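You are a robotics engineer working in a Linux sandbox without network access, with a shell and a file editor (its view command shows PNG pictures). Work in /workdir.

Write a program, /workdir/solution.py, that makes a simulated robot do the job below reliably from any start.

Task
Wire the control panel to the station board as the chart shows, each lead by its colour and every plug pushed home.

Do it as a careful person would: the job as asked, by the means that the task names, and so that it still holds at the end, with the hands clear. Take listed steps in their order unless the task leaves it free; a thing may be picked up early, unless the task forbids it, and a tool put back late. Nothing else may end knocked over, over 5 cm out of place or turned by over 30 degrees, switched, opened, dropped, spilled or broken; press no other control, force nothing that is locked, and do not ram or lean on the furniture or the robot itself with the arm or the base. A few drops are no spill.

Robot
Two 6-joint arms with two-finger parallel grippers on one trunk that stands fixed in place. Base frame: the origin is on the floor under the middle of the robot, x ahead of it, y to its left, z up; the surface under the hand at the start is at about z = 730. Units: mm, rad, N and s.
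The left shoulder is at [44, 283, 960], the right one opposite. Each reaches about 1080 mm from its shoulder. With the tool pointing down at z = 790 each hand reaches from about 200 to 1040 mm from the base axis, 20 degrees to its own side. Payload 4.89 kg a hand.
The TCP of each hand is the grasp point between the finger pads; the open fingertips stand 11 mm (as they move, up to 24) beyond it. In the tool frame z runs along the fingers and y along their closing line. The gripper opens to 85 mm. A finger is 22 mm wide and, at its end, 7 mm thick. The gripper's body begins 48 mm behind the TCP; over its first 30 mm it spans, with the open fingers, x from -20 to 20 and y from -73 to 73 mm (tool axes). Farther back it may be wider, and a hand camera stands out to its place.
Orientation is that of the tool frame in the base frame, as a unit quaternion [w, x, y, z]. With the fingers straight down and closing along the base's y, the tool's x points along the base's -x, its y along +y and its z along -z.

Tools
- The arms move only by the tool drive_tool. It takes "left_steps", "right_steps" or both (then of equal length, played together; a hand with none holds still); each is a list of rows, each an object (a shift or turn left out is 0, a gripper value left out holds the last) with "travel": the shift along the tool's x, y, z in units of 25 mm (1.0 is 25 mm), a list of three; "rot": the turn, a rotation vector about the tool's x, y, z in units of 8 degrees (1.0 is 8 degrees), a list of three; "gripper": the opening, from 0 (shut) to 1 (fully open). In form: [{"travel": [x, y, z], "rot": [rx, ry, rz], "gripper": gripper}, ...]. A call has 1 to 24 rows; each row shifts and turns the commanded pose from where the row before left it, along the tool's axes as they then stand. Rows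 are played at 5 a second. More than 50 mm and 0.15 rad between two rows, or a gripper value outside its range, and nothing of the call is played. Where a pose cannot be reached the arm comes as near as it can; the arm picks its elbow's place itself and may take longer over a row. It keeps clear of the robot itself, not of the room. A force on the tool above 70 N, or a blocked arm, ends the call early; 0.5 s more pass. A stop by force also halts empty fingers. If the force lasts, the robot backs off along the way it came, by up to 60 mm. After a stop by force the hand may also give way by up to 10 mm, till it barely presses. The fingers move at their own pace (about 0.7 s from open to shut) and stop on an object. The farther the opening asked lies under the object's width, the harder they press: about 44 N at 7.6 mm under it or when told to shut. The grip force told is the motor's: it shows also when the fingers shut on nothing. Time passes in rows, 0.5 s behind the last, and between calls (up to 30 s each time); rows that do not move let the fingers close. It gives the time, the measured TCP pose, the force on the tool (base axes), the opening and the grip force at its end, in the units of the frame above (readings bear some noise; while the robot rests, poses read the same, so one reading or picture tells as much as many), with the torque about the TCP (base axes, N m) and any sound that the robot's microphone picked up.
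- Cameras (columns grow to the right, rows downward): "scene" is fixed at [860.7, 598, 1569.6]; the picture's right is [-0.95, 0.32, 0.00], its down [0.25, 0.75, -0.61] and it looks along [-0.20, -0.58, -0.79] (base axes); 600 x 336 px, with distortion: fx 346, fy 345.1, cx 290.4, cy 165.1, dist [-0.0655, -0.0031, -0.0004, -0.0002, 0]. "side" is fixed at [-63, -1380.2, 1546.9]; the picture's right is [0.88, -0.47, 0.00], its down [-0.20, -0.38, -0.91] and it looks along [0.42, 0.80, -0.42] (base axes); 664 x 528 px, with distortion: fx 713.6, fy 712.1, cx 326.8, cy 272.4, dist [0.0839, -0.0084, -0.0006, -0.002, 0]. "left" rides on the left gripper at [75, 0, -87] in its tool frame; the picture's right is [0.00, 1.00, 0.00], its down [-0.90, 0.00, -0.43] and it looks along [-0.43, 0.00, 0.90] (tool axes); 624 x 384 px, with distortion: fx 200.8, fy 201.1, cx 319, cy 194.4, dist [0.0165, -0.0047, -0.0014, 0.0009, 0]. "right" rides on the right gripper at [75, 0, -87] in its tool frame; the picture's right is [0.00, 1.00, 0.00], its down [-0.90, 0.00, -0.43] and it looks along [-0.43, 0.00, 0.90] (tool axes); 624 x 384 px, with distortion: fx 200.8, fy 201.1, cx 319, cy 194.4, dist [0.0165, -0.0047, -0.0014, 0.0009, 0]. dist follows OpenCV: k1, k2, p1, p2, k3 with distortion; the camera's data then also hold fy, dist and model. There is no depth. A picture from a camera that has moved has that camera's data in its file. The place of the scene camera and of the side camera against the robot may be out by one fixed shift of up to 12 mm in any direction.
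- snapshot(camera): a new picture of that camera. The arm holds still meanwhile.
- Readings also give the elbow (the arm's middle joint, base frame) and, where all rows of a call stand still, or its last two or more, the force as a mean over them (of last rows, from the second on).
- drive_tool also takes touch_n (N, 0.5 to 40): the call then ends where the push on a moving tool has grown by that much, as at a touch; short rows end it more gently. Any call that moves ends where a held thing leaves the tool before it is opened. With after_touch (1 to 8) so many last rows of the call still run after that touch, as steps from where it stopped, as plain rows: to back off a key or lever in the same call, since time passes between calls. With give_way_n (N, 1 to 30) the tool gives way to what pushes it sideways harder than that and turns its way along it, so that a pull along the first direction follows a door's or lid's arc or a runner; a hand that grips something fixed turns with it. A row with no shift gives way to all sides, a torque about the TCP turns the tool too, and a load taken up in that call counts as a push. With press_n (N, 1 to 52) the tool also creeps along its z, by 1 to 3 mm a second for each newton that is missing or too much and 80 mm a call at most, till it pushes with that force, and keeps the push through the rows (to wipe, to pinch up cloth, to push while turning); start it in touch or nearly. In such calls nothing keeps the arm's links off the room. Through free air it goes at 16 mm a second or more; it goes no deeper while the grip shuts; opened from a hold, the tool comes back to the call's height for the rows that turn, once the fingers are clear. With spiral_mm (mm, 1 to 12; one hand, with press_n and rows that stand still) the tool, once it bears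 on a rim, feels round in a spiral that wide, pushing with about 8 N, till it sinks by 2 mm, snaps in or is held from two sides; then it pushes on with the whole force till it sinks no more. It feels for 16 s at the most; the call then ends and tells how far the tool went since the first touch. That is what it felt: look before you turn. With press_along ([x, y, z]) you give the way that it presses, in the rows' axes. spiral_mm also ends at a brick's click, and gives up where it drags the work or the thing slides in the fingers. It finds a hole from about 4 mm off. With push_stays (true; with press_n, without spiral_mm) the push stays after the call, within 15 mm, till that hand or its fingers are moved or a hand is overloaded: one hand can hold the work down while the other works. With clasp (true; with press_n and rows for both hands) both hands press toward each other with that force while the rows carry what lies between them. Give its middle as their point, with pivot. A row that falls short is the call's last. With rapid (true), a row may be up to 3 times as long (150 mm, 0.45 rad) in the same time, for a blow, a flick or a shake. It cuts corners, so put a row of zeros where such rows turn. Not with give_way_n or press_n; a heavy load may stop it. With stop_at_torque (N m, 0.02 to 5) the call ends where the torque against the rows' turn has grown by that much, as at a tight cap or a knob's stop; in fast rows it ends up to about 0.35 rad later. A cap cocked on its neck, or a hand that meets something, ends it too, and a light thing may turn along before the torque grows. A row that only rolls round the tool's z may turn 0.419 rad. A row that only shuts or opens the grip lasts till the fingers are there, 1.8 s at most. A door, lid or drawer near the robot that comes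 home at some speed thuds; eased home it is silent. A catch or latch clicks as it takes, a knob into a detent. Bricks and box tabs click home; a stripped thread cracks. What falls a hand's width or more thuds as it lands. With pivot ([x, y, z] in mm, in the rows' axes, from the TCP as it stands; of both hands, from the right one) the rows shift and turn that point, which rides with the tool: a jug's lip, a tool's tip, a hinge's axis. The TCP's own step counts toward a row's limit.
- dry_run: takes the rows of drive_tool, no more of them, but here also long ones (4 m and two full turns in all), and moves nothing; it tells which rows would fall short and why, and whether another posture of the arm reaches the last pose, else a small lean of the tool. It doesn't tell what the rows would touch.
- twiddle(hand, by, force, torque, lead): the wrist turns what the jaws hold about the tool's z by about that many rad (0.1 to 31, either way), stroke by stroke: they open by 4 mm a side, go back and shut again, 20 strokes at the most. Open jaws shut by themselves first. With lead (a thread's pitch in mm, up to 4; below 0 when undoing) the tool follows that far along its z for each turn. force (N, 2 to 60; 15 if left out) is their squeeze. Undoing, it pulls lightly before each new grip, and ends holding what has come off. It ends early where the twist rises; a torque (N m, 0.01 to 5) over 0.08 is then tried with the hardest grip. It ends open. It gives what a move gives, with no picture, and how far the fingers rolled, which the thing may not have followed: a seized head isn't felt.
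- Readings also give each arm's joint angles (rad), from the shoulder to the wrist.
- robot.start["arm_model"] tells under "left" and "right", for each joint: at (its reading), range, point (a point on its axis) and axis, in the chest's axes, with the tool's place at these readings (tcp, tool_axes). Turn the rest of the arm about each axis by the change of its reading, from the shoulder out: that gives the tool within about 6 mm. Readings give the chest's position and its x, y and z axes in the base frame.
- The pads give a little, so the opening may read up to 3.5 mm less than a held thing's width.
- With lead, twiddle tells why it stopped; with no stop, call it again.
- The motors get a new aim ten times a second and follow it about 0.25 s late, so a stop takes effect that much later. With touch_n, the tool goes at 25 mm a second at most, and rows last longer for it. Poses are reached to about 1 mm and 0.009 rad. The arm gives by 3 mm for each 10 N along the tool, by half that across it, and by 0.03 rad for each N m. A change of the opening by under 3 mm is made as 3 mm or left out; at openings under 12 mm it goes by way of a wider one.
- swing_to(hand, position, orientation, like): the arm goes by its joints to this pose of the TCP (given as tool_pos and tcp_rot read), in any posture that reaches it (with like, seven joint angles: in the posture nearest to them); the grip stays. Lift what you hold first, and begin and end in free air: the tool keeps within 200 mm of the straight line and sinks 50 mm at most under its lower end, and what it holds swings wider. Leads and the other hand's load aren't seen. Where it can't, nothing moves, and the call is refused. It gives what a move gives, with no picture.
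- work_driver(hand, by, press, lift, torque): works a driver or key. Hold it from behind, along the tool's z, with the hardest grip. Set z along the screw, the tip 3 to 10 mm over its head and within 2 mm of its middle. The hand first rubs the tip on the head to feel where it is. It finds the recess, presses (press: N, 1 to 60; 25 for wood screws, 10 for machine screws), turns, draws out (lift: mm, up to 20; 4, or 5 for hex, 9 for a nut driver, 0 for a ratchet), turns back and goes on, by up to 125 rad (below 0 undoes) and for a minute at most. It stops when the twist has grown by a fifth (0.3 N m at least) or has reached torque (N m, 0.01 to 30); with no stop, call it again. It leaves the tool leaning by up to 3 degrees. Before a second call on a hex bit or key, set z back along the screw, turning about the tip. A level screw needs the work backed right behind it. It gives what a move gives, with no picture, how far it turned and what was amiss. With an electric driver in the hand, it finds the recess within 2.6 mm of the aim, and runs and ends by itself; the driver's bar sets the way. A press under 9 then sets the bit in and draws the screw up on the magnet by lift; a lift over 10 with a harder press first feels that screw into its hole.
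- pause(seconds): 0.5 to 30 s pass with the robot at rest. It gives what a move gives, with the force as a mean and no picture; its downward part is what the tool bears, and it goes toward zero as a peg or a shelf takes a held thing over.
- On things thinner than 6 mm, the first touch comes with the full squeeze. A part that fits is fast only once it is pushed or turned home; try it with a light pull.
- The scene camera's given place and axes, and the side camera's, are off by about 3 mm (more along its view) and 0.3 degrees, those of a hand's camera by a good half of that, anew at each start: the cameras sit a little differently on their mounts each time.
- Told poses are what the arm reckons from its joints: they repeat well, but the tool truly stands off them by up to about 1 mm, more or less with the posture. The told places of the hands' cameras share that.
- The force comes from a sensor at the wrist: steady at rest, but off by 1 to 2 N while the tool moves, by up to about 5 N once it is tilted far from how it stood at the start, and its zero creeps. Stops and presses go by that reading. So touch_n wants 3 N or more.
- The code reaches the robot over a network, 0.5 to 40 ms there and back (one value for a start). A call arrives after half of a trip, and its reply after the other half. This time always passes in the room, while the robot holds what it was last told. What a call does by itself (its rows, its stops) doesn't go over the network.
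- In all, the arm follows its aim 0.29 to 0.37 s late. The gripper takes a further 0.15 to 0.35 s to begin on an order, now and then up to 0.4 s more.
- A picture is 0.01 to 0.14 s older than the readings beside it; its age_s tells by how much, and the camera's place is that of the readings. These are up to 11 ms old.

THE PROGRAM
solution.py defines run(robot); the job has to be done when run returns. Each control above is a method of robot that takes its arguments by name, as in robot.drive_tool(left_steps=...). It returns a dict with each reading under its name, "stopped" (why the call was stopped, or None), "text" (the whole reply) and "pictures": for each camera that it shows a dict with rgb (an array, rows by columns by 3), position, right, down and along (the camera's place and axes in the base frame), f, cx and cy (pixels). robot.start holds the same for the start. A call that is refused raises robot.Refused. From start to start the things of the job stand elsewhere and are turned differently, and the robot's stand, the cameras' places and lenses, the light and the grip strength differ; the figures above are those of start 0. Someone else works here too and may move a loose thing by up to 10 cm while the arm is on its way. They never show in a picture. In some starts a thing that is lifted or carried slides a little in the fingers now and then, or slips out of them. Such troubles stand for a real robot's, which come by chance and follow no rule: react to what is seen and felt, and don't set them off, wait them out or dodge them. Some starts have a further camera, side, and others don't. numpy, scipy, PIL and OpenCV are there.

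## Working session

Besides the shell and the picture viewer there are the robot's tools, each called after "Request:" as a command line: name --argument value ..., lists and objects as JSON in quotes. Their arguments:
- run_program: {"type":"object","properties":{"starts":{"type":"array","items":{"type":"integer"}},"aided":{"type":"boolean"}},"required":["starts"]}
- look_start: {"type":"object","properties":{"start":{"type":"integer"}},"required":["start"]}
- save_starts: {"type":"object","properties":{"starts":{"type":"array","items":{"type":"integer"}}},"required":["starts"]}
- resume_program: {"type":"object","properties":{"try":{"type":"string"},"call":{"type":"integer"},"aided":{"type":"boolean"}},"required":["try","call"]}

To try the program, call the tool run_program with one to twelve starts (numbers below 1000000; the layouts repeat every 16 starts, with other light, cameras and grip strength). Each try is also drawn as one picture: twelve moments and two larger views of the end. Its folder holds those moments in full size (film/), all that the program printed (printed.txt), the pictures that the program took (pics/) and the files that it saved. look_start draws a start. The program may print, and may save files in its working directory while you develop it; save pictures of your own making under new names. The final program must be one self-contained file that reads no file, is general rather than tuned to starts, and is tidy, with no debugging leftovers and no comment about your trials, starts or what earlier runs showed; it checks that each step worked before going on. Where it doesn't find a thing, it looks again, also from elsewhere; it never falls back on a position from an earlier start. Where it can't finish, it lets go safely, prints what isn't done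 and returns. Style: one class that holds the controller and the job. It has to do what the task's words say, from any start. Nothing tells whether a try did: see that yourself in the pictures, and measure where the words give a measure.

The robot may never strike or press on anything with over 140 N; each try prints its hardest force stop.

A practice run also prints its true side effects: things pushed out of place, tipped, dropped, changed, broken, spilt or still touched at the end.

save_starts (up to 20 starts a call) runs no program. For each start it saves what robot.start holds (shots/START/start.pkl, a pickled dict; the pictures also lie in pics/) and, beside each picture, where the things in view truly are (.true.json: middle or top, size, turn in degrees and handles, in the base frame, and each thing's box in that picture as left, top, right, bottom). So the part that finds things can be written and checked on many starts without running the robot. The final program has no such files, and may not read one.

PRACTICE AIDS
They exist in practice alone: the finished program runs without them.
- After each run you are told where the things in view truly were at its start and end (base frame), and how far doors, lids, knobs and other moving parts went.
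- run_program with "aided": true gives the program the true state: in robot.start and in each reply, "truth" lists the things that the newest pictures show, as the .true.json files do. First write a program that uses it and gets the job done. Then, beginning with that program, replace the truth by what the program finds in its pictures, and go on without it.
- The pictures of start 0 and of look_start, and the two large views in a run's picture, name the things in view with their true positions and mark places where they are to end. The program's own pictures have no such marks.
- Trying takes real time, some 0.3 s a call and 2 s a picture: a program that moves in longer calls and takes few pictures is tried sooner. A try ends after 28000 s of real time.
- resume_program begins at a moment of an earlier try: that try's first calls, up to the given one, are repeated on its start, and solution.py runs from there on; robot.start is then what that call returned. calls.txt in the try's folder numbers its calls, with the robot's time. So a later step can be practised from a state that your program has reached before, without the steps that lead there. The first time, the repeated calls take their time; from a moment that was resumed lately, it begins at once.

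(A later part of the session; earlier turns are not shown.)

```bash
cd /workdir && sed -n 1,420p main.py
```

```text
"""Wire the control panel to the station board as the chart shows.

The hand cameras find the two boxes, their sockets and the chart. Then, plug by plug, a hand looks, grips the
plug from above, carries it low to its socket and presses it in till it snaps. A plug that has no room for the
fingers is first slid or drawn into the open. Lengths are in mm, angles in rad.
A pose is [x, y, z, yaw, roll, lean]: yaw is the heading of a held plug's pin, roll tips the hand about that
heading, and lean tips the fingers forward along it.
"""
from itertools import product
from types import SimpleNamespace

import cv2
import numpy as np
from scipy import ndimage
from scipy.optimize import least_squares, linear_sum_assignment
from scipy.sparse.csgraph import dijkstra
from scipy.spatial.distance import cdist
from scipy.spatial.transform import Rotation

HANDS = {'left': 1, 'right': -1}
UP = np.array([0.0, 0.0, 1.0])
FINGERS_DOWN = np.diag([-1.0, 1.0, -1.0])
COMPASS = [np.array([np.cos(turn), np.sin(turn), 0.0]) for turn in np.radians(np.arange(0, 360, 15))]

# The robot.
FULL_OPENING = 85.0
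FINGERTIP, FINGER_WIDTH = 24.5, 22.0
WRIST, WRIST_OFFSET, WRIST_REACH, WRIST_TURN = 242.0, 134.0, 876.0, 2.9

# The things of the job.
NOMINAL_TABLE = 730.0
LEADS = 5
PLUG_LENGTH, PLUG_WIDTH, PIN = 26.0, 14.0, 10.0
CORD_LENGTH, CORD_WIDTH = 560.0, 4.0
BOX_HEIGHT, BOX_DEPTH = 62.0, 200.0
COLOUR_NAMES = {0: 'red', 25: 'orange', 50: 'yellow', 130: 'green', 220: 'blue', 285: 'purple'}

# The way of working.
HOVER, CARRY, LANE = 88.0, 44.0, (55.0, 100.0)
STANDOFF, DRAW, EDGE_ROLL = 13.0, 85.0, 0.105
POKE, POKE_PITCH, POKES = 5.5, 2.3, 20
SEATING_FORCE, GRIP_HOLDS, MOST_FORCE = 18.0, 36.0, 46.0
TRIES = 10


# ---------------------------------------------------------------- geometry

def heading(angle):
    return np.array([np.cos(angle), np.sin(angle), 0.0])


def wrap(angle):
    return (angle + np.pi) % (2 * np.pi) - np.pi


def ramp(value, low, high):
    return np.clip((value - low) / (high - low), 0.0, 1.0)


def make_pose(place, yaw=0.0, roll=0.0, lean=0.0):
    return np.array([*place, yaw, roll, lean], float)


def shifted(pose, shift):
    return pose + np.r_[shift, 0, 0, 0]


def axes_of(pose):
    return Rotation.from_euler('ZXY', [pose[3], pose[4], -pose[5]]).as_matrix() @ FINGERS_DOWN


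def tip_pose(point, yaw, roll, lean):
    """The pose that has the middle of the fingertips at a point."""
    pose = make_pose(point, yaw, roll, lean)
    return shifted(pose, -axes_of(pose)[:, 2] * FINGERTIP)


def grid(origin, down, right, rows, columns):
    """Points of a plane, by rows and columns."""
    return np.asarray(origin, float) + np.multiply.outer(rows, down)[:, None] + np.multiply.outer(columns, right)[None]


def make_block(foot, yaw, width, depth, height):
    """An upright block, given by the middle of its front's lower edge and the heading from there inward."""
    return SimpleNamespace(foot=np.array(foot, float), yaw=yaw, normal=heading(yaw), left=heading(yaw + np.pi / 2),
                           width=width, depth=depth, height=height)


def block_frame(block):
    """A block's middle, axes and half sizes."""
    half = np.array([block.depth, block.width, block.height]) / 2
    return block.foot + block.normal * half[0] + UP * half[2], np.array([block.normal, block.left, UP]), half


def clearance(points, blocks):
    """The least distance of the points from the blocks; below 0 where one is inside."""
    return min((np.abs((points - middle) @ axes.T) - half).max(-1).min()
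               for middle, axes, half in map(block_frame, blocks))


def hidden_by(block, eye, points, margin=3.0):
    """Which of the points an eye sees only through the block."""
    middle, axes, half = block_frame(block)
    start, ray = axes @ (eye - middle), (points - eye) @ axes.T
    ray[np.abs(ray) < 1e-6] = 1e-6
    low, high = (-half - margin - start) / ray, (half + margin - start) / ray
    enter = np.minimum(low, high).max(-1)
    return (enter < np.maximum(low, high).min(-1)) & (enter < 1.02)


def hand_outline(opening):
    """Points on the fingers, their links and the camera, in the tool's axes."""
    back = np.array([0, 7, 14, 20, 29, 37.5, 42, 46, 51, 58, 65, 78, 92, 120])
    outer = np.interp(back, [0, 20, 37.5, 51, 92, 120], np.r_[opening / 2 + np.array([7, 10, 14, 32]), 66, 73])
    thick = np.interp(back, [51, 92], [11, 20])
    links = [(along * x, side * y, FINGERTIP - z) for x, y, z in zip(thick, outer, back)
             for along in (-1, 0, 1) for side in (-1, 1)]
    pads = [(x, side * opening / 2, FINGERTIP) for x in (-11, 0, 11) for side in (-1, 1)]
    return np.array(links + pads + list(product((55, 95), (-25, 25), (-70, -100))), float)


# ---------------------------------------------------------------- pictures

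def make_view(picture, fingertip):
    """A hand picture with its pinhole model, and the row from which the fingers are in the way."""
    u, _, vt = np.linalg.svd(np.array([picture['right'], picture['down'], picture['along']], float))
    view = SimpleNamespace(
        rgb=np.asarray(picture['rgb'], np.float32), place=np.array(picture['position'], float), axes=u @ vt,
        focus=np.array([picture['f'], picture.get('fy', picture['f'])], float),
        centre=np.array([picture['cx'], picture['cy']], float),
        dist=np.array(picture.get('dist', np.zeros(5)), float))
    view.free_rows = project(view, fingertip)[1] - 1
    return view


def project(view, points):
    """The pixels of base-frame points; what lies far outside the picture gets a negative place."""
    local = (np.asarray(points, float) - view.place) @ view.axes.T
    depth = np.maximum(local[..., 2], 1e-3)
    x, y = np.clip(local[..., 0] / depth, -9, 9), np.clip(local[..., 1] / depth, -9, 9)
    k1, k2, p1, p2, k3 = view.dist
    r2 = x * x + y * y
    radial = 1 + r2 * (k1 + r2 * (k2 + r2 * k3))
    bent = np.stack([x * radial + 2 * p1 * x * y + p2 * (r2 + 2 * x * x),
                     y * radial + 2 * p2 * x * y + p1 * (r2 + 2 * y * y)], -1)
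    return np.where(np.asarray(r2)[..., None] < 4.5, bent * view.focus + view.centre, -100.0)


def sample(view, points):
    """The colours at a grid of points, and which of them the camera sees past the fingers."""
    pixels = project(view, points).astype(np.float32)
    u, v = pixels[..., 0], pixels[..., 1]
    colours = cv2.remap(view.rgb, u, v, cv2.INTER_LINEAR, borderMode=cv2.BORDER_REPLICATE)
    return colours, (u > 1) & (u < view.rgb.shape[1] - 2) & (v > 1) & (v < view.free_rows)


def hsv(colours):
    """Hue in degrees, saturation and brightness."""
    return cv2.split(cv2.cvtColor(np.ascontiguousarray(colours, np.float32), cv2.COLOR_RGB2HSV))


def hue_gap(hue, other):
    return np.abs((hue - other + 180) % 360 - 180)


def disk(size):
    size = int(round(size)) | 1
    return cv2.getStructuringElement(cv2.MORPH_ELLIPSE, (size, size))


def opened(mask, size):
    return cv2.morphologyEx(mask.astype(np.uint8), cv2.MORPH_OPEN, disk(size)) > 0


def closed(mask, size):
    return cv2.morphologyEx(mask.astype(np.uint8), cv2.MORPH_CLOSE, disk(size)) > 0


def grey_gains(colours, where):
    """Gains that make the prevailing grey among these colours neutral and as bright as 1."""
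    pixels = colours[where] if where.sum() > 50 else colours.reshape(-1, 3)
    top = pixels.max(1)
    grey = (top - pixels.min(1) < 0.22 * top) & (top > 0.5 * np.median(top))
    return 1 / np.maximum(np.median(pixels[grey] if grey.sum() > 50 else pixels, 0), 1)


def is_grey(colours):
    _, saturation, value = hsv(colours)
    return (saturation < 0.22) & (value > 0.25)


def is_panel(colours):
    red, green, _ = cv2.split(colours)
    return (colours.max(-1) < 0.42) & (red < 0.25) & (green > 0.9 * red)


def is_wood(colours):
    hue, saturation, value = hsv(colours)
    return (hue_gap(hue, 32) < 16) & (saturation > 0.33) & (value > 0.12)


# ---------------------------------------------------------------- boxes, table and sockets

def fit_line(x, y, tolerance):
    """The line x = a + b y that most of the points lie on, and which of them do."""
    best = np.zeros(len(x), bool)
    for slope in np.arange(-0.5, 0.5, 0.01):
        offset = x - slope * y
        order = np.sort(offset)
        first = np.argmax(np.searchsorted(order, order + 2 * tolerance) - np.arange(len(order)))
        near = np.abs(offset - order[first] - tolerance) <= tolerance
        if near.sum() > best.sum():
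            best = near
    b, a = np.polyfit(y[best], x[best], 1)
    return a, b, best


def find_box(view, table_z, looks_like, step=2.5):
    """A box on the grey table, from the foot of its front, or None."""
    points = grid([0, 0, table_z], [1, 0, 0], [0, 1, 0], np.arange(400, 1100, step), np.arange(-700, 800, step))
    colours, seen = sample(view, points)
    gains = grey_gains(colours, seen)
    colours = cv2.GaussianBlur(colours * gains, (0, 0), 0.8)
    solid = opened(closed(looks_like(colours), 6 / step) & seen, 22 / step)
    table = closed(is_grey(colours) & seen, 22 / step)
    gap = int(12 / step)
    foot = solid & ~np.roll(solid, 1, 0) & np.roll(table, gap, 0) & np.roll(table, 3 * gap, 0)
    labels, _ = ndimage.label(solid)
    foot &= labels == np.argmax(np.bincount(labels[foot], minlength=1))
    if foot.sum() * step < 80:
        return None
    x, y = points[foot][:, 0] - step / 2, points[foot][:, 1]
    a, b, on_line = fit_line(x, y, 1.2 * step)
    middle = np.median(y[on_line])
    box = make_block([a + b * middle, middle, table_z], -np.arctan(b), 0.0, BOX_DEPTH, BOX_HEIGHT)
    along = np.arange(-400.0, 400.0)
    colours, seen = sample(view, grid(box.foot, UP, box.left, np.arange(8.0, 22.0), along))
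    runs, _ = ndimage.label(ndimage.binary_closing((looks_like(colours * gains) & seen).mean(0) > 0.4, np.ones(45)))
    span = along[runs == runs[len(along) // 2]]
    box.foot, box.width = box.foot + box.left * span.mean(), span[-1] - span[0]
    return box if 200 < box.width < 450 else None


def find_table(view, box):
    """How far the table reaches from a box's foot: to the front (below 0), to the left and to the right."""
    rows, columns = np.arange(-600.0, -30.0, 3), np.arange(-1000.0, 1000.0, 3)
    colours, seen = sample(view, grid(box.foot, box.normal, box.left, rows, columns))
    table = opened(closed(is_grey(colours * grey_gains(colours, seen)) & seen, 7), 15)
    labels, _ = ndimage.label(table)
    table &= labels == np.argmax(np.bincount(labels[-40:][table[-40:]], minlength=1))
    if not table.any():
        return None
    across = table[table.sum(1) > 0.6 * table.sum(1).max()].mean(0) > 0.5
    deep = table[:, across].mean(1) > 0.5
    return SimpleNamespace(front=rows[deep][0] + 10, left=columns[across][-1], right=columns[across][0])


def spot_sockets(view, box):
    """The pixels of a row of evenly spaced sockets on a box's front, from left to right."""
    half = box.width / 2 + 10
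    points = grid(box.foot, UP, box.left, np.arange(52, 6, -0.5), np.arange(half, -half, -0.5))
    colours, seen = sample(view, points)
    level = np.log(cv2.GaussianBlur(colours[..., 0], (0, 0), 1) + 12)
    radius = np.hypot(*np.mgrid[-18:19, -18:19]) / 2

    def mean(image, inner, outer):
        kernel = ((radius >= inner) & (radius < outer)).astype(np.float32)
        return cv2.filter2D(image, -1, kernel / kernel.sum(), borderType=cv2.BORDER_REPLICATE)

    around = mean(level, 6, 9)
    spread = np.sqrt(np.maximum(mean(level * level, 6, 9) - around ** 2, 0))
    score = (np.maximum(mean(level, 2.4, 4.4) - around, around - mean(level, 0, 2.8)) - spread) * seen
    score = cv2.GaussianBlur(score, (0, 0), 1)
    near = np.sqrt(np.clip(cv2.dilate(score, np.ones((11, 9))), 0, 0.5))
    combs = []
    for pitch in range(60, (score.shape[1] - 20) // (LEADS - 1)):
        room = score.shape[1] - pitch * (LEADS - 1)
        total = sum(near[:, k * pitch:k * pitch + room] for k in range(LEADS))
        row, first = np.mean(np.nonzero(total >= total.max() - 1e-3), 1).astype(int)
        combs.append((total.max(), pitch, row, first))
    _, pitch, row, first = max(combs)
    spots = []
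    for column in first + pitch * np.arange(LEADS):
        window = np.s_[max(row - 11, 0):row + 12, max(column - 13, 0):column + 14]
        weight = np.maximum(score[window] - 0.6 * score[window].max(), 1e-9)
        spots.append(np.tensordot(weight, points[window], 2) / weight.sum())
    return project(view, spots)


def locate_sockets(views, box):
    """The sockets' places and the front's heading, from several views, or None where these disagree."""
    pixels = np.array([spot_sockets(view, box) for view in views])

    def row_of(fit):
        return fit[:3] + np.outer((LEADS - 1) / 2 - np.arange(LEADS), fit[4] * heading(fit[3] + np.pi / 2))

    fit = least_squares(lambda fit: (np.array([project(view, row_of(fit)) for view in views]) - pixels).ravel(),
                        [*(box.foot + UP * box.height / 2), box.yaw, box.width / 6],
                        x_scale=[1, 1, 1, 0.01, 0.3], loss='cauchy', f_scale=0.5)
    if np.percentile(np.abs(fit.fun), 80) > 0.8 or abs((fit.x[:3] - box.foot) @ box.normal) > 20:
        return None
    return row_of(fit.x), fit.x[3]


# ---------------------------------------------------------------- the chart and the labels

def read_labels(view, box, places, light):
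    """The ink of the writing over each socket; light tells that it is lighter than its ground."""
    half = np.linalg.norm(places[1] - places[0]) / 2 - 1
    inks = []
    for place in places:
        colours, _ = sample(view, grid(place, UP, box.left, np.arange(27.5, 13, -0.4), np.arange(half, -half, -0.4)))
        value = colours.mean(-1)
        if light:
            ink = cv2.morphologyEx(value, cv2.MORPH_TOPHAT, np.ones((25, 25)))
            inks.append(ink / np.maximum(cv2.blur(cv2.dilate(ink, np.ones((75, 45))), (31, 1)), 3))
        else:
            inks.append(1 - value / np.maximum(cv2.morphologyEx(value, cv2.MORPH_CLOSE, np.ones((1, 25))), 1))
    return inks


def read_chart(view, box):
    """The chart's rows: the ink of the panel's word, the lead's hue (None for black), the ink of the board's letter."""
    points = grid(view.place + box.normal * 330, UP, box.left, np.arange(120, -330, -0.7), np.arange(400, -400, -0.7))
    colours, seen = sample(view, points)
    paper = cv2.morphologyEx(cv2.GaussianBlur(colours, (0, 0), 2), cv2.MORPH_CLOSE, np.ones((61, 61)))
    tint = colours / np.maximum(paper, 1)
    ink = np.clip(1 - tint.min(-1), 0, 1) * seen * (hsv(paper)[1] < 0.25)
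    _, labels, outlines, _ = cv2.connectedComponentsWithStats((ink > 0.3).astype(np.uint8))
    bars = [(y + h / 2, x + w / 2, w, k) for k, (x, y, w, h, area) in enumerate(outlines)
            if k and w > 120 and 4.5 < w / h < 12 and 0.3 < area / (w * h) < 0.75]
    bars = sorted(max(([bar for bar in bars if abs(bar[1] - x) < 0.15 * w and abs(bar[2] / w - 1) < 0.15]
                       for _, x, w, _ in bars), key=len, default=[]))
    if len(bars) != LEADS:
        return None
    ends = [(x + side * w / 2, y) for y, x, w, _ in bars for side in (-1, 1)]
    square = [(400 + side * 120, 50 + 45 * k) for k in range(LEADS) for side in (-1, 1)]
    sheet = cv2.warpPerspective(ink, cv2.findHomography(np.float32(ends), np.float32(square))[0], (800, 300))
    rows = []
    for k, bar in enumerate(bars):
        band = sheet[28 + 45 * k:73 + 45 * k]
        body = (labels == bar[3]) & (ink >= np.median(ink[labels == bar[3]]))
        hue, saturation, value = np.ravel(hsv(np.median(tint[body], 0)[None, None]))
        rows.append(SimpleNamespace(word=first_writing(band[:, 274::-1])[:, ::-1], letter=first_writing(band[:, 526:]),
                                    hue=None if value < 0.4 and saturation < 0.45 else float(hue)))
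    return rows


def first_writing(band):
    """The first run of writing in a band of ink, less what reaches in from the rows above and below."""
    labels, _ = ndimage.label(band > 0.3)
    middle = labels[len(band) // 3:2 * len(band) // 3]
    band = band * cv2.dilate(np.isin(labels, middle[middle > 0]).astype(np.uint8), np.ones((5, 5)))
    columns = np.flatnonzero((band > 0.3).sum(0) > 1)
    last = columns[np.diff(columns, append=10 ** 6) > 17]
    return band[:, :last[0] + 3] if len(last) else band


def glyph(ink, size):
    """A piece of writing, cut to its outline and scaled to a standard size, as a unit vector."""
    strong = ink > 0.4 * np.percentile(ink, 99)
    rows, columns = np.flatnonzero(strong.sum(1) > 1), np.flatnonzero(strong.sum(0) > 1)
    if len(rows) < 4 or len(columns) < 2:
        return np.zeros(size[0] * size[1])
    cut = cv2.resize(ink[rows[0]:rows[-1] + 1, columns[0]:columns[-1] + 1], size, interpolation=cv2.INTER_AREA)
    cut = cv2.GaussianBlur(cut, (0, 0), 1.0).ravel()
    cut -= cut.mean()
    return cut / max(np.linalg.norm(cut), 1e-6)


def match_writing(inks, size, readings):
    """For each ink, the label that shows the same, and by how much that beats swapping any two."""
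    wanted = np.array([glyph(ink, size) for ink in inks])
    scores = np.mean([wanted @ np.array([glyph(ink, size) for ink in labels]).T for labels in readings], 0)
    rows, columns = linear_sum_assignment(-scores)
    own, crossed = scores[rows, columns], scores[:, columns]
    margin = own[:, None] + own[None] - crossed - crossed.T
    return columns, margin[~np.eye(len(rows), dtype=bool)].min()


# ---------------------------------------------------------------- leads and plugs

def lead_maps(view, points, on_table, hues, step):
    """For each lead, how strongly each point shows its colour, and where that can be told at all."""
    colours, seen = sample(view, points)
    seen &= on_table
    colours = cv2.GaussianBlur(colours * grey_gains(colours, seen), (0, 0), 0.6 / step)
    hue, saturation, value = hsv(colours)
    bare = seen & (saturation < 0.2)
    for _ in range(3):
        weight = bare.astype(np.float32) + 1e-3
        ground = cv2.GaussianBlur(value * weight, (0, 0), 12 / step) / cv2.GaussianBlur(weight, (0, 0), 12 / step)
        bare &= value > 0.85 * ground
    ground = np.maximum(ground, 0.05)
    vivid = saturation * ramp(value * saturation / ground, 0.08, 0.17) * seen
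    maps = [None if own is None else vivid * ramp(hue_gap(hue, own), 24, 14) for own in hues]
    coloured = ramp(np.max([layer for layer in maps if layer is not None], 0), 0.2, 0.35)
    dark = ramp(value / ground, 0.8, -0.1) * (1 - cv2.dilate(coloured, disk(3 / step))) * seen
    dark = cv2.morphologyEx(dark, cv2.MORPH_CLOSE, disk(12 / step)) * (value < 0.8 * ground) * seen
    return [dark if layer is None else layer for layer in maps], seen


def plug_outline(offsets, yaw, slant):
    """Signed distances of points from a lying plug's body, as a slanting view shows it, and from its tail."""
    axis, side = heading(yaw)[:2], heading(yaw + np.pi / 2)[:2]
    normals = np.array([axis, side, np.array([-slant[1], slant[0]]) / max(np.hypot(*slant), 1e-6)])
    half = np.abs(normals @ np.array([axis * PLUG_LENGTH, side * PLUG_WIDTH, slant * PLUG_WIDTH]).T).sum(1) / 2
    body = (np.abs(offsets @ normals.T) - np.maximum(half, 1)).max(-1)
    behind = -offsets @ axis
    tail = np.maximum(np.abs(offsets @ side) - np.interp(behind, [22, 25], [3.5, 2]), np.abs(behind - 20) - 14)
    return body, tail


def find_plugs(eye, points, layer, unknown, step):
    """The plugs in one lead's map, best first: middle, heading of the pin, and how badly each fits."""
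    core = disk(13 / step).astype(np.float32)
    fill = cv2.filter2D(np.minimum(layer, 0.55), -1, core / core.sum())
    plugs = []
    for _ in range(4):
        peak = np.unravel_index(np.argmax(fill), fill.shape)
```

```bash
cd /workdir && sed -n 420,830p main.py
```

```text
        peak = np.unravel_index(np.argmax(fill), fill.shape)
        if fill[peak] < 0.27:
            break
        distance = np.linalg.norm(points - points[peak], axis=-1)
        spot = np.average(points[distance < 14], 0, fill[distance < 14] ** 6)
        near = distance < 42
        level = max(np.percentile(layer[distance < 7], 60), 0.2)
        offsets, shown, weight = (points[near] - spot)[:, :2], ramp(layer[near] / level, 0.35, 0.8), 1 - unknown[near]
        slant = (spot - eye)[:2] / (eye[2] - spot[2])

        def residual(pose):
            return (ramp(np.minimum(*plug_outline(offsets - pose[:2], pose[2], slant)), 1.8, -1.2) - shown) * weight

        guess = min(([0, 0, yaw] for yaw in np.radians(np.arange(0, 360, 15))),
                    key=lambda pose: np.sum(residual(pose) ** 2))
        pose = min((least_squares(residual, np.add(guess, [0, 0, turn]), x_scale=[1, 1, 0.08], max_nfev=25)
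                    for turn in (0, np.pi)), key=lambda fit: fit.cost).x
        body, tail = plug_outline(offsets - pose[:2], pose[2], slant)
        inside, around, cord = [np.sum((shown * weight)[where]) / max(np.sum(weight[where]), 1e-6) for where in
                                (body < -1, (body > 2) & (body < 7) & (tail > 3), (tail < 0) & (body > 2))]
        in_view = np.sum(weight[body < 0]) * step ** 2 / (PLUG_LENGTH * PLUG_WIDTH)
        misfit = 1 - inside + around + 0.3 * (1 - cord) + 0.5 * max(0.9 - in_view, 0) + 2 * max(0.42 - level, 0)
        plug = SimpleNamespace(place=spot + np.r_[pose[:2], 0], yaw=wrap(pose[2]), misfit=misfit)
        fill[(distance < 12) | (np.linalg.norm(points - plug.place, axis=-1) < 20)] = 0
        if misfit < 0.42:
            plugs.append(plug)
    return distinct(plugs)


def distinct(plugs):
    """The plugs, best first, less those that are a worse sighting of another."""
    plugs = sorted(plugs, key=lambda plug: plug.misfit)
    return [plug for k, plug in enumerate(plugs)
            if all(np.linalg.norm(plug.place - other.place) > 30 for other in plugs[:k])]


def plug_block(middle, yaw, tail=8.0):
    """The room that a plug takes up, with so much of its tail."""
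    return make_block(middle - heading(yaw) * (PLUG_LENGTH / 2 + tail) - UP * PLUG_WIDTH / 2, yaw,
                      PLUG_WIDTH, PLUG_LENGTH + tail, PLUG_WIDTH)


def other_cords(scene, lead):
    """The points of a scene that show a lead other than this one."""
    return scene.points[scene.others[lead] > 0.5]


def cords_near(plug, shift, half_length, half_width):
    """The area that other cords cover of a patch that lies shifted along a plug."""
    cords = other_cords(plug.scene, plug.lead) - plug.place
    along, across = cords @ heading(plug.yaw), cords @ heading(plug.yaw + np.pi / 2)
    return np.sum((np.abs(along - shift) < half_length) & (np.abs(across) < half_width)) * plug.scene.step ** 2


def covered(plug, shift=0.0):
    """How surely another cord lies over a plug, from 0 to 1."""
    return ramp(cords_near(plug, shift, FINGER_WIDTH / 2 + 2, PLUG_WIDTH / 2 - 2), 8, 30)


def cord_points(scene, lead):
    """Points of a lead's cord as it lies on the table."""
    labels, _ = ndimage.label(closed(scene.maps[lead] > 0.4, 5 / scene.step), np.ones((3, 3)))
    long = [k + 1 for k, spans in enumerate(ndimage.find_objects(labels))
            if max(span.stop - span.start for span in spans) * scene.step > 25]
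    points = scene.points[np.isin(labels, long)]
    points = points[::len(points) // 900 + 1]
    rays = points - scene.eye
    return points - rays * (PLUG_WIDTH - CORD_WIDTH) / 2 / rays[:, 2:]


def along_cord(points, start):
    """How far each point of a cord is from a place, going along the cord and across as few gaps as may be."""
    points = np.vstack([start, points])
    gaps = cdist(points, points) + 1e-3
    costs, before = dijkstra(gaps + 3 * np.maximum(gaps - 10, 0), indices=0, return_predecessors=True)
    lengths = np.zeros(len(points))
    for k in np.argsort(costs)[1:]:
        lengths[k] = lengths[before[k]] + gaps[k, before[k]]
    return lengths[1:]


def cord_course(points, spot):
    """The middle and heading of a cord around a spot, or None where it isn't one thin straight piece."""
    piece = points[np.linalg.norm(points - spot, axis=1) < 15]
    if len(piece) < 8:
        return None
    spreads, axes = np.linalg.eigh(np.cov(piece[:, :2].T))
    return (piece.mean(0), np.arctan2(axes[1, 1], axes[0, 1])) if spreads[0] < 6 and spreads[1] > 45 else None


# ---------------------------------------------------------------- the controller and the job

class Wiring:
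    def __init__(self, robot):
        self.robot = robot
        self.state = robot.start
        self.aim = {hand: np.zeros(6) for hand in HANDS}
        self.aim = {hand: self.measured(hand) for hand in HANDS}
        chest, axes = np.array(self.state['chest position']), np.array(self.state['chest axes'])
        self.column = {hand: chest + np.array(self.state['arm_model'][hand]['point'][0]) @ axes for hand in HANDS}
        self.table_z = dict.fromkeys(HANDS, NOMINAL_TABLE)
        self.sounds = []
        self.boxes = {}
        self.edges = None
        self.hues = []
        self.sockets = []
        self.tried = []

    # ------------------------------------------------------------ moving and looking

    def measured(self, hand):
        axes = Rotation.from_quat(np.roll(self.state[hand + '_tcp_rot'], -1)).as_matrix()
        yaw, roll, lean = Rotation.from_matrix(axes @ FINGERS_DOWN).as_euler('ZXY')
        return make_pose(self.state[hand + '_tool_pos'], self.aim[hand][3] + wrap(yaw - self.aim[hand][3]), roll, -lean)

    def width(self, hand):
        return self.state[hand + '_width']

    def listen(self, reply):
        """Note the sounds in a reply; after a pop, no plug is known to be home."""
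        sounds = [line for line in reply['text'].split('\n') if line.startswith('heard')]
        self.sounds += sounds
        if any('pop' in sound for sound in sounds):
            for socket in self.sockets:
                socket.doubtful |= socket.home
        return reply

    def drive(self, hand, rows, **options):
        """Play rows; tells whether they all ran."""
        for first in range(0, len(rows), 24):
            self.state = self.listen(self.robot.drive_tool(**{hand + '_steps': rows[first:first + 24]}, **options))
            if self.state['stopped']:
                self.aim[hand] = self.measured(hand)
                return False
        return True

    def move(self, hand, *poses, opening=None, step=40.0, firm=False, **options):
        """Go through the poses in straight lines; tells whether the hand got to the last.

        A firm move pushes on something, so the arm may give and stay short of its aim. After any other, the
        reckoned aim is drawn toward the measured pose, so that the two don't drift apart.
        """
        path = [self.aim[hand]]
        for pose in poses:
            change = pose - path[-1]
            count = int(max(np.linalg.norm(change[:3]) / step, np.linalg.norm(change[3:]) / 0.125)) + 1
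            path += list(np.linspace(path[-1], pose, count + 1)[1:])
        rows = [{'travel': (axes_of(a).T @ (b - a)[:3] / 25).tolist(),
                 'rot': (Rotation.from_matrix(axes_of(a).T @ axes_of(b)).as_rotvec() / np.radians(8)).tolist()}
                for a, b in zip(path, path[1:] + path[-1:])]
        if opening is not None:
            rows[0]['gripper'] = opening / FULL_OPENING
        self.aim[hand] = path[-1]
        if not self.drive(hand, rows, **options):
            return False
        error = np.zeros(6) if firm else self.measured(hand) - path[-1]
        arrived = np.linalg.norm(error[:3]) < 6 and np.abs(error[3:]).max() < 0.06
        self.aim[hand] = path[-1] + error * (0.4 if arrived else 1.0)
        return arrived

    def set_opening(self, hand, opening):
        self.drive(hand, [{'gripper': opening / FULL_OPENING}])

    def travel(self, hand, pose, opening=None):
        """Go to a pose by way of a height that clears the boxes; after a stop, try again from higher up."""
        for extra in (0, 40):
            height = self.table_z[hand] + HOVER + extra
            ends = [shifted(end, UP * (height - end[2])) for end in (self.aim[hand], pose) if end[2] < height - 5]
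            if self.move(hand, *ends, pose, opening=opening):
                return True
        return False

    def feel(self, hand, shift, force, step=5.0):
        """Move straight till the hand meets that force; tells whether it met something."""
        start = self.aim[hand]
        if self.move(hand, shifted(start, shift), step=step, touch_n=force):
            return False
        self.aim[hand] = shifted(start, shift * ((self.measured(hand) - start)[:3] @ shift) / (shift @ shift))
        return True

    def force(self, hand):
        return np.array(self.state[hand + '_force'])

    def heard(self, sound, since=0):
        return any(sound in line for line in self.sounds[since:])

    def look(self, hand):
        pose = self.measured(hand)
        fingertip = pose[:3] + axes_of(pose) @ [11, 0, 12 if self.width(hand) > 80 else 25]
        return make_view(self.listen(self.robot.snapshot(camera=hand))['pictures'][hand], fingertip)

    def wrist_bearing(self, hand, pose):
        """The distance of the wrist from the arm's column, and the heading of the arm that puts it there."""
        x, y, _ = pose[:3] - axes_of(pose)[:, 2] * WRIST - self.column[hand]
        distance = max(np.hypot(x, y), 2 * WRIST_OFFSET)
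        return distance, np.arctan2(y, x) + HANDS[hand] * np.arcsin(WRIST_OFFSET / distance)

    def reaches(self, hand, pose):
        return self.wrist_bearing(hand, pose)[0] < WRIST_REACH

    def lean_for(self, hand, tip, yaw):
        """The least lean with which a hand gets its fingertips to a point."""
        leans = np.radians(np.arange(0, 28, 3))
        return next((lean for lean in leans if self.reaches(hand, tip_pose(tip, yaw, 0.0, lean))), leans[-1])

    def within_turn(self, hand, pose):
        """The pose with its yaw as the wrist can take it."""
        bearing = self.wrist_bearing(hand, pose)[1]
        return make_pose(pose[:3], bearing + np.clip(wrap(pose[3] - bearing), -WRIST_TURN, WRIST_TURN), *pose[4:])

    def facing(self, box, back, left, height, lean=0.0):
        """A pose that faces a box, given from the middle of its foot; lean in degrees."""
        return make_pose(box.foot - box.normal * back + box.left * left + UP * height, box.yaw, 0.0, np.radians(lean))

    # ------------------------------------------------------------ the survey

    def survey(self):
        view = self.find_boxes()
        for hand in HANDS:
            self.feel_table(hand)
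        if not self.place_boxes(view):
            self.find_boxes()
        for hand in HANDS:
            self.find_sockets(hand)
            self.feel_front(hand)
        self.follow_chart()
        self.retire('left')

    def find_boxes(self):
        """Look over the table till both boxes show; gives that view."""
        self.travel('right', make_pose([520, -430, self.table_z['right'] + 350]), FULL_OPENING)
        for x, y, height, lean in ((450, 150, 370, 25), (480, 30, 330, 30), (450, 300, 390, 25), (560, 150, 390, 25)):
            self.travel('left', make_pose([x, y, self.table_z['left'] + height], lean=np.radians(lean)), FULL_OPENING)
            view = self.look('left')
            if self.place_boxes(view):
                return view
        raise RuntimeError('the panel and the board were not found')

    def place_boxes(self, view):
        """Give each hand the box on its side; tells whether the view shows both, side by side on the table."""
        table_z = np.mean(list(self.table_z.values()))
        panel, board = find_box(view, table_z, is_panel), find_box(view, table_z, is_wood)
        if panel is None or board is None:
            return False
        panel.name, board.name = 'panel', 'board'
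        left, right = sorted([panel, board], key=lambda box: -box.foot[1])
        edges, apart = find_table(view, left), (left.foot - right.foot) @ left.left
        if edges is None or not (left.width + right.width) / 2 - 20 < apart < -edges.right:
            return False
        self.boxes, self.edges = {'left': left, 'right': right}, edges
        return True

    def feel_table(self, hand):
        """Touch a bare spot of the table, to know its height as this arm reckons it."""
        self.retire(hand)
        points, on_table = self.table_grid(hand, self.aim[hand], 3.0)
        view = self.look(hand)
        colours, seen = sample(view, points)
        colours = colours * grey_gains(colours, seen)
        even = cv2.morphologyEx(colours.min(-1), cv2.MORPH_BLACKHAT, disk(9)) < 0.3 * colours.min(-1)
        bare = opened(is_grey(colours) & even & seen & on_table(view), 2)
        bare &= (points - self.boxes[hand].foot) @ self.boxes[hand].normal < -45
        room = ndimage.distance_transform_edt(np.pad(bare, 1))[1:-1, 1:-1]
        pose = make_pose(points[np.unravel_index(np.argmax(room), room.shape)], self.boxes[hand].yaw)
        pose[2] = self.table_z[hand] + FINGERTIP
        if self.travel(hand, shifted(pose, UP * 35), PLUG_WIDTH):
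            if self.feel(hand, -UP * 65, 4.0, step=3.0) and abs(self.measured(hand)[2] - pose[2]) < 28:
                self.table_z[hand] = self.measured(hand)[2] - FINGERTIP
        self.retire(hand)

    def find_sockets(self, hand):
        """Look at the front of this hand's box from two sides, and place its sockets and read their labels."""
        box = self.boxes[hand]
        for back, side, height in ((56, 45, 92), (70, 60, 105), (45, 30, 100)):
            views = []
            for left in (side, -side):
                self.travel(hand, self.facing(box, back, left * HANDS[hand], height, 55), FULL_OPENING)
                views.append(self.look(hand))
            found = locate_sockets(views, box)
            if found is not None:
                break
        else:
            raise RuntimeError(f'the sockets of the {box.name} were not found')
        box.places, box.yaw = found
        box.normal, box.left = heading(box.yaw), heading(box.yaw + np.pi / 2)
        box.foot += box.normal * ((box.places[0] - box.foot) @ box.normal)
        box.labels = [read_labels(view, box, box.places, box.name == 'panel') for view in views]
        box.offsets = []
        self.retire(hand)

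    def feel_front(self, hand):
        """Touch the front of this hand's box between two sockets, to know its place as this arm reckons it."""
        box = self.boxes[hand]
        between = np.mean(box.places[1:3], 0)
        lean = max(self.lean_for(hand, between, box.yaw), np.radians(9))
        pose = tip_pose(between - box.normal * FINGER_WIDTH / 2 * np.cos(lean), box.yaw, 0.0, lean)
        if self.come_down(hand, shifted(pose, -box.normal * 12), 0) < 4:
            for _ in range(2):
                touched = self.feel(hand, box.normal * 22, 4.0, step=1.0)
                error = (self.measured(hand) - pose)[:3] @ box.normal
                self.move(hand, shifted(self.aim[hand], -box.normal * 6))
                if touched and abs(error) < 8:
                    box.foot, box.places = box.foot + box.normal * error, box.places + box.normal * error
                    break
        self.retire(hand)

    def follow_chart(self):
        """Read the chart, and list for each lead the socket that it takes on each box."""
        box = self.boxes['left']
        for back, left, height in ((-20, -140, 330), (10, -110, 350), (40, -170, 320), (40, 0, 350), (60, -260, 380)):
            self.travel('left', self.facing(box, back, left, height, 60), FULL_OPENING)
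            rows = read_chart(self.look('left'), box)
            if rows is None or sum(row.hue is None for row in rows) > 1:
                continue
            writing = {'panel': ([row.word for row in rows], (64, 16)),
                       'board': ([row.letter for row in rows], (16, 16))}
            matches = {hand: match_writing(*writing[own.name], own.labels) for hand, own in self.boxes.items()}
            if min(margin for _, margin in matches.values()) > 0.12:
                break
        else:
            raise RuntimeError('the chart could not be read')
        self.hues = [row.hue for row in rows]
        self.sockets = [SimpleNamespace(lead=lead, hand=hand, box=own, place=own.places[number],
                                        home=False, doubtful=False, tries=0)
                        for hand, own in self.boxes.items() for lead, number in enumerate(matches[hand][0])]

    # ------------------------------------------------------------ what lies on the table

    def lookout(self, hand, back=110, inward=160, height=230):
        """A pose from which a hand sees its half of the table."""
        edge = self.edges.left if hand == 'left' else self.edges.right
        return self.facing(self.boxes['left'], back, edge - HANDS[hand] * inward, height)

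    def half_of(self, points):
        """Whether the points lie on the table's left half (1) or on its right half (-1)."""
        left = (points - self.boxes['left'].foot) @ self.boxes['left'].left
        return np.sign(left - (self.edges.left + self.edges.right) / 2)

    def to_edge(self, points):
        """How far inside the table's front and side edges the points lie."""
        box = self.boxes['left']
        ahead, left = (points - box.foot) @ box.normal, (points - box.foot) @ box.left
        return np.minimum(ahead - self.edges.front, np.minimum(self.edges.left - left, left - self.edges.right))

    def fixtures(self):
        """The boxes, and the plugs that are in them with the stiff part of their cords."""
        seated = [plug_block(socket.place - socket.box.normal * PLUG_LENGTH / 2, socket.box.yaw, 30.0)
                  for socket in self.sockets if socket.home]
        return [*self.boxes.values(), *seated]

    def obstacles(self, scene, place):
        """The loose plugs of a scene, but for the one at a place."""
        return [plug_block(plug.place, plug.yaw) for plug in scene.plugs if np.linalg.norm(plug.place - place) > 8]

    def room(self, place):
        """How well a place on the table keeps off the fixtures and the edges, in mm up to 45."""
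        return min(clearance(place, self.fixtures()) - 20, self.to_edge(place) - 10, 45)

    def table_grid(self, hand, pose, step, reach=(-200, 140, 310)):
        """Points at the height of a lying plug's middle around a pose, and a test for those that show the table."""
        origin = np.r_[pose[:2], self.table_z[hand] + PLUG_WIDTH / 2]
        points = grid(origin, heading(pose[3]), heading(pose[3] + np.pi / 2),
                      np.arange(reach[1], reach[0], -step), np.arange(reach[2], -reach[2], -step))

        def on_table(view):
            beyond = points + (points - view.place) * PLUG_WIDTH / 2 / (view.place[2] - origin[2])
            hidden = np.any([hidden_by(block, view.place, points) for block in self.fixtures()], 0)
            return (self.to_edge(beyond) > 10) & ~hidden

        return points, on_table

    def scan(self, hand, step, **reach):
        """Take a picture, and find in it the leads and the loose plugs around the hand."""
        view = self.look(hand)
        points, on_table = self.table_grid(hand, self.aim[hand], step, **reach)
        maps, seen = lead_maps(view, points, on_table(view), self.hues, step)
        scene = SimpleNamespace(eye=view.place, points=points, step=step, maps=maps, plugs=[], others=[])
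        for lead, layer in enumerate(maps):
            others = [ramp(other - (0.25 if hue is None else 0), 0.25, 0.45)
                      for k, (other, hue) in enumerate(zip(maps, self.hues)) if k != lead]
            scene.others.append(np.max(others, 0))
            if self.open_sockets(lead):
                for plug in find_plugs(view.place, points, layer, np.maximum(0.8 * scene.others[lead], ~seen), step):
                    plug.lead, plug.scene = lead, scene
                    if clearance(plug.place, self.boxes.values()) > 3:
                        scene.plugs.append(plug)
        return scene

    def open_sockets(self, lead=None):
        return [socket for socket in self.sockets if not socket.home and lead in (None, socket.lead)]

    def times_tried(self, lead, place):
        return sum(other == lead and np.linalg.norm((spot - place)[:2]) < 15 for other, spot in self.tried)

    def loose_plugs(self, scenes):
        """The loose plugs in the scenes, each with its socket; places that keep failing are passed over."""
        loose = []
        for lead in range(LEADS):
            sockets = self.open_sockets(lead)
            plugs = distinct([plug for scene in scenes for plug in scene.plugs if plug.lead == lead])
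            plugs = sorted((plug for plug in plugs if self.times_tried(lead, plug.place) < 3),
                           key=lambda plug: plug.misfit + 0.12 * self.times_tried(lead, plug.place))[:len(sockets)]
            distances = np.array([[np.sum((plug.place - socket.place) ** 2) for socket in sockets] for plug in plugs])
            for k, number in zip(*linear_sum_assignment(distances.reshape(len(plugs), len(sockets)))):
                plugs[k].socket = sockets[number]
            loose += plugs
        return loose

    def search(self):
        """Look for the loose plugs, from further places while one is missing; gives them and the hands' scenes."""
        scenes = [self.scan(hand, 1.5) for hand in HANDS]
```

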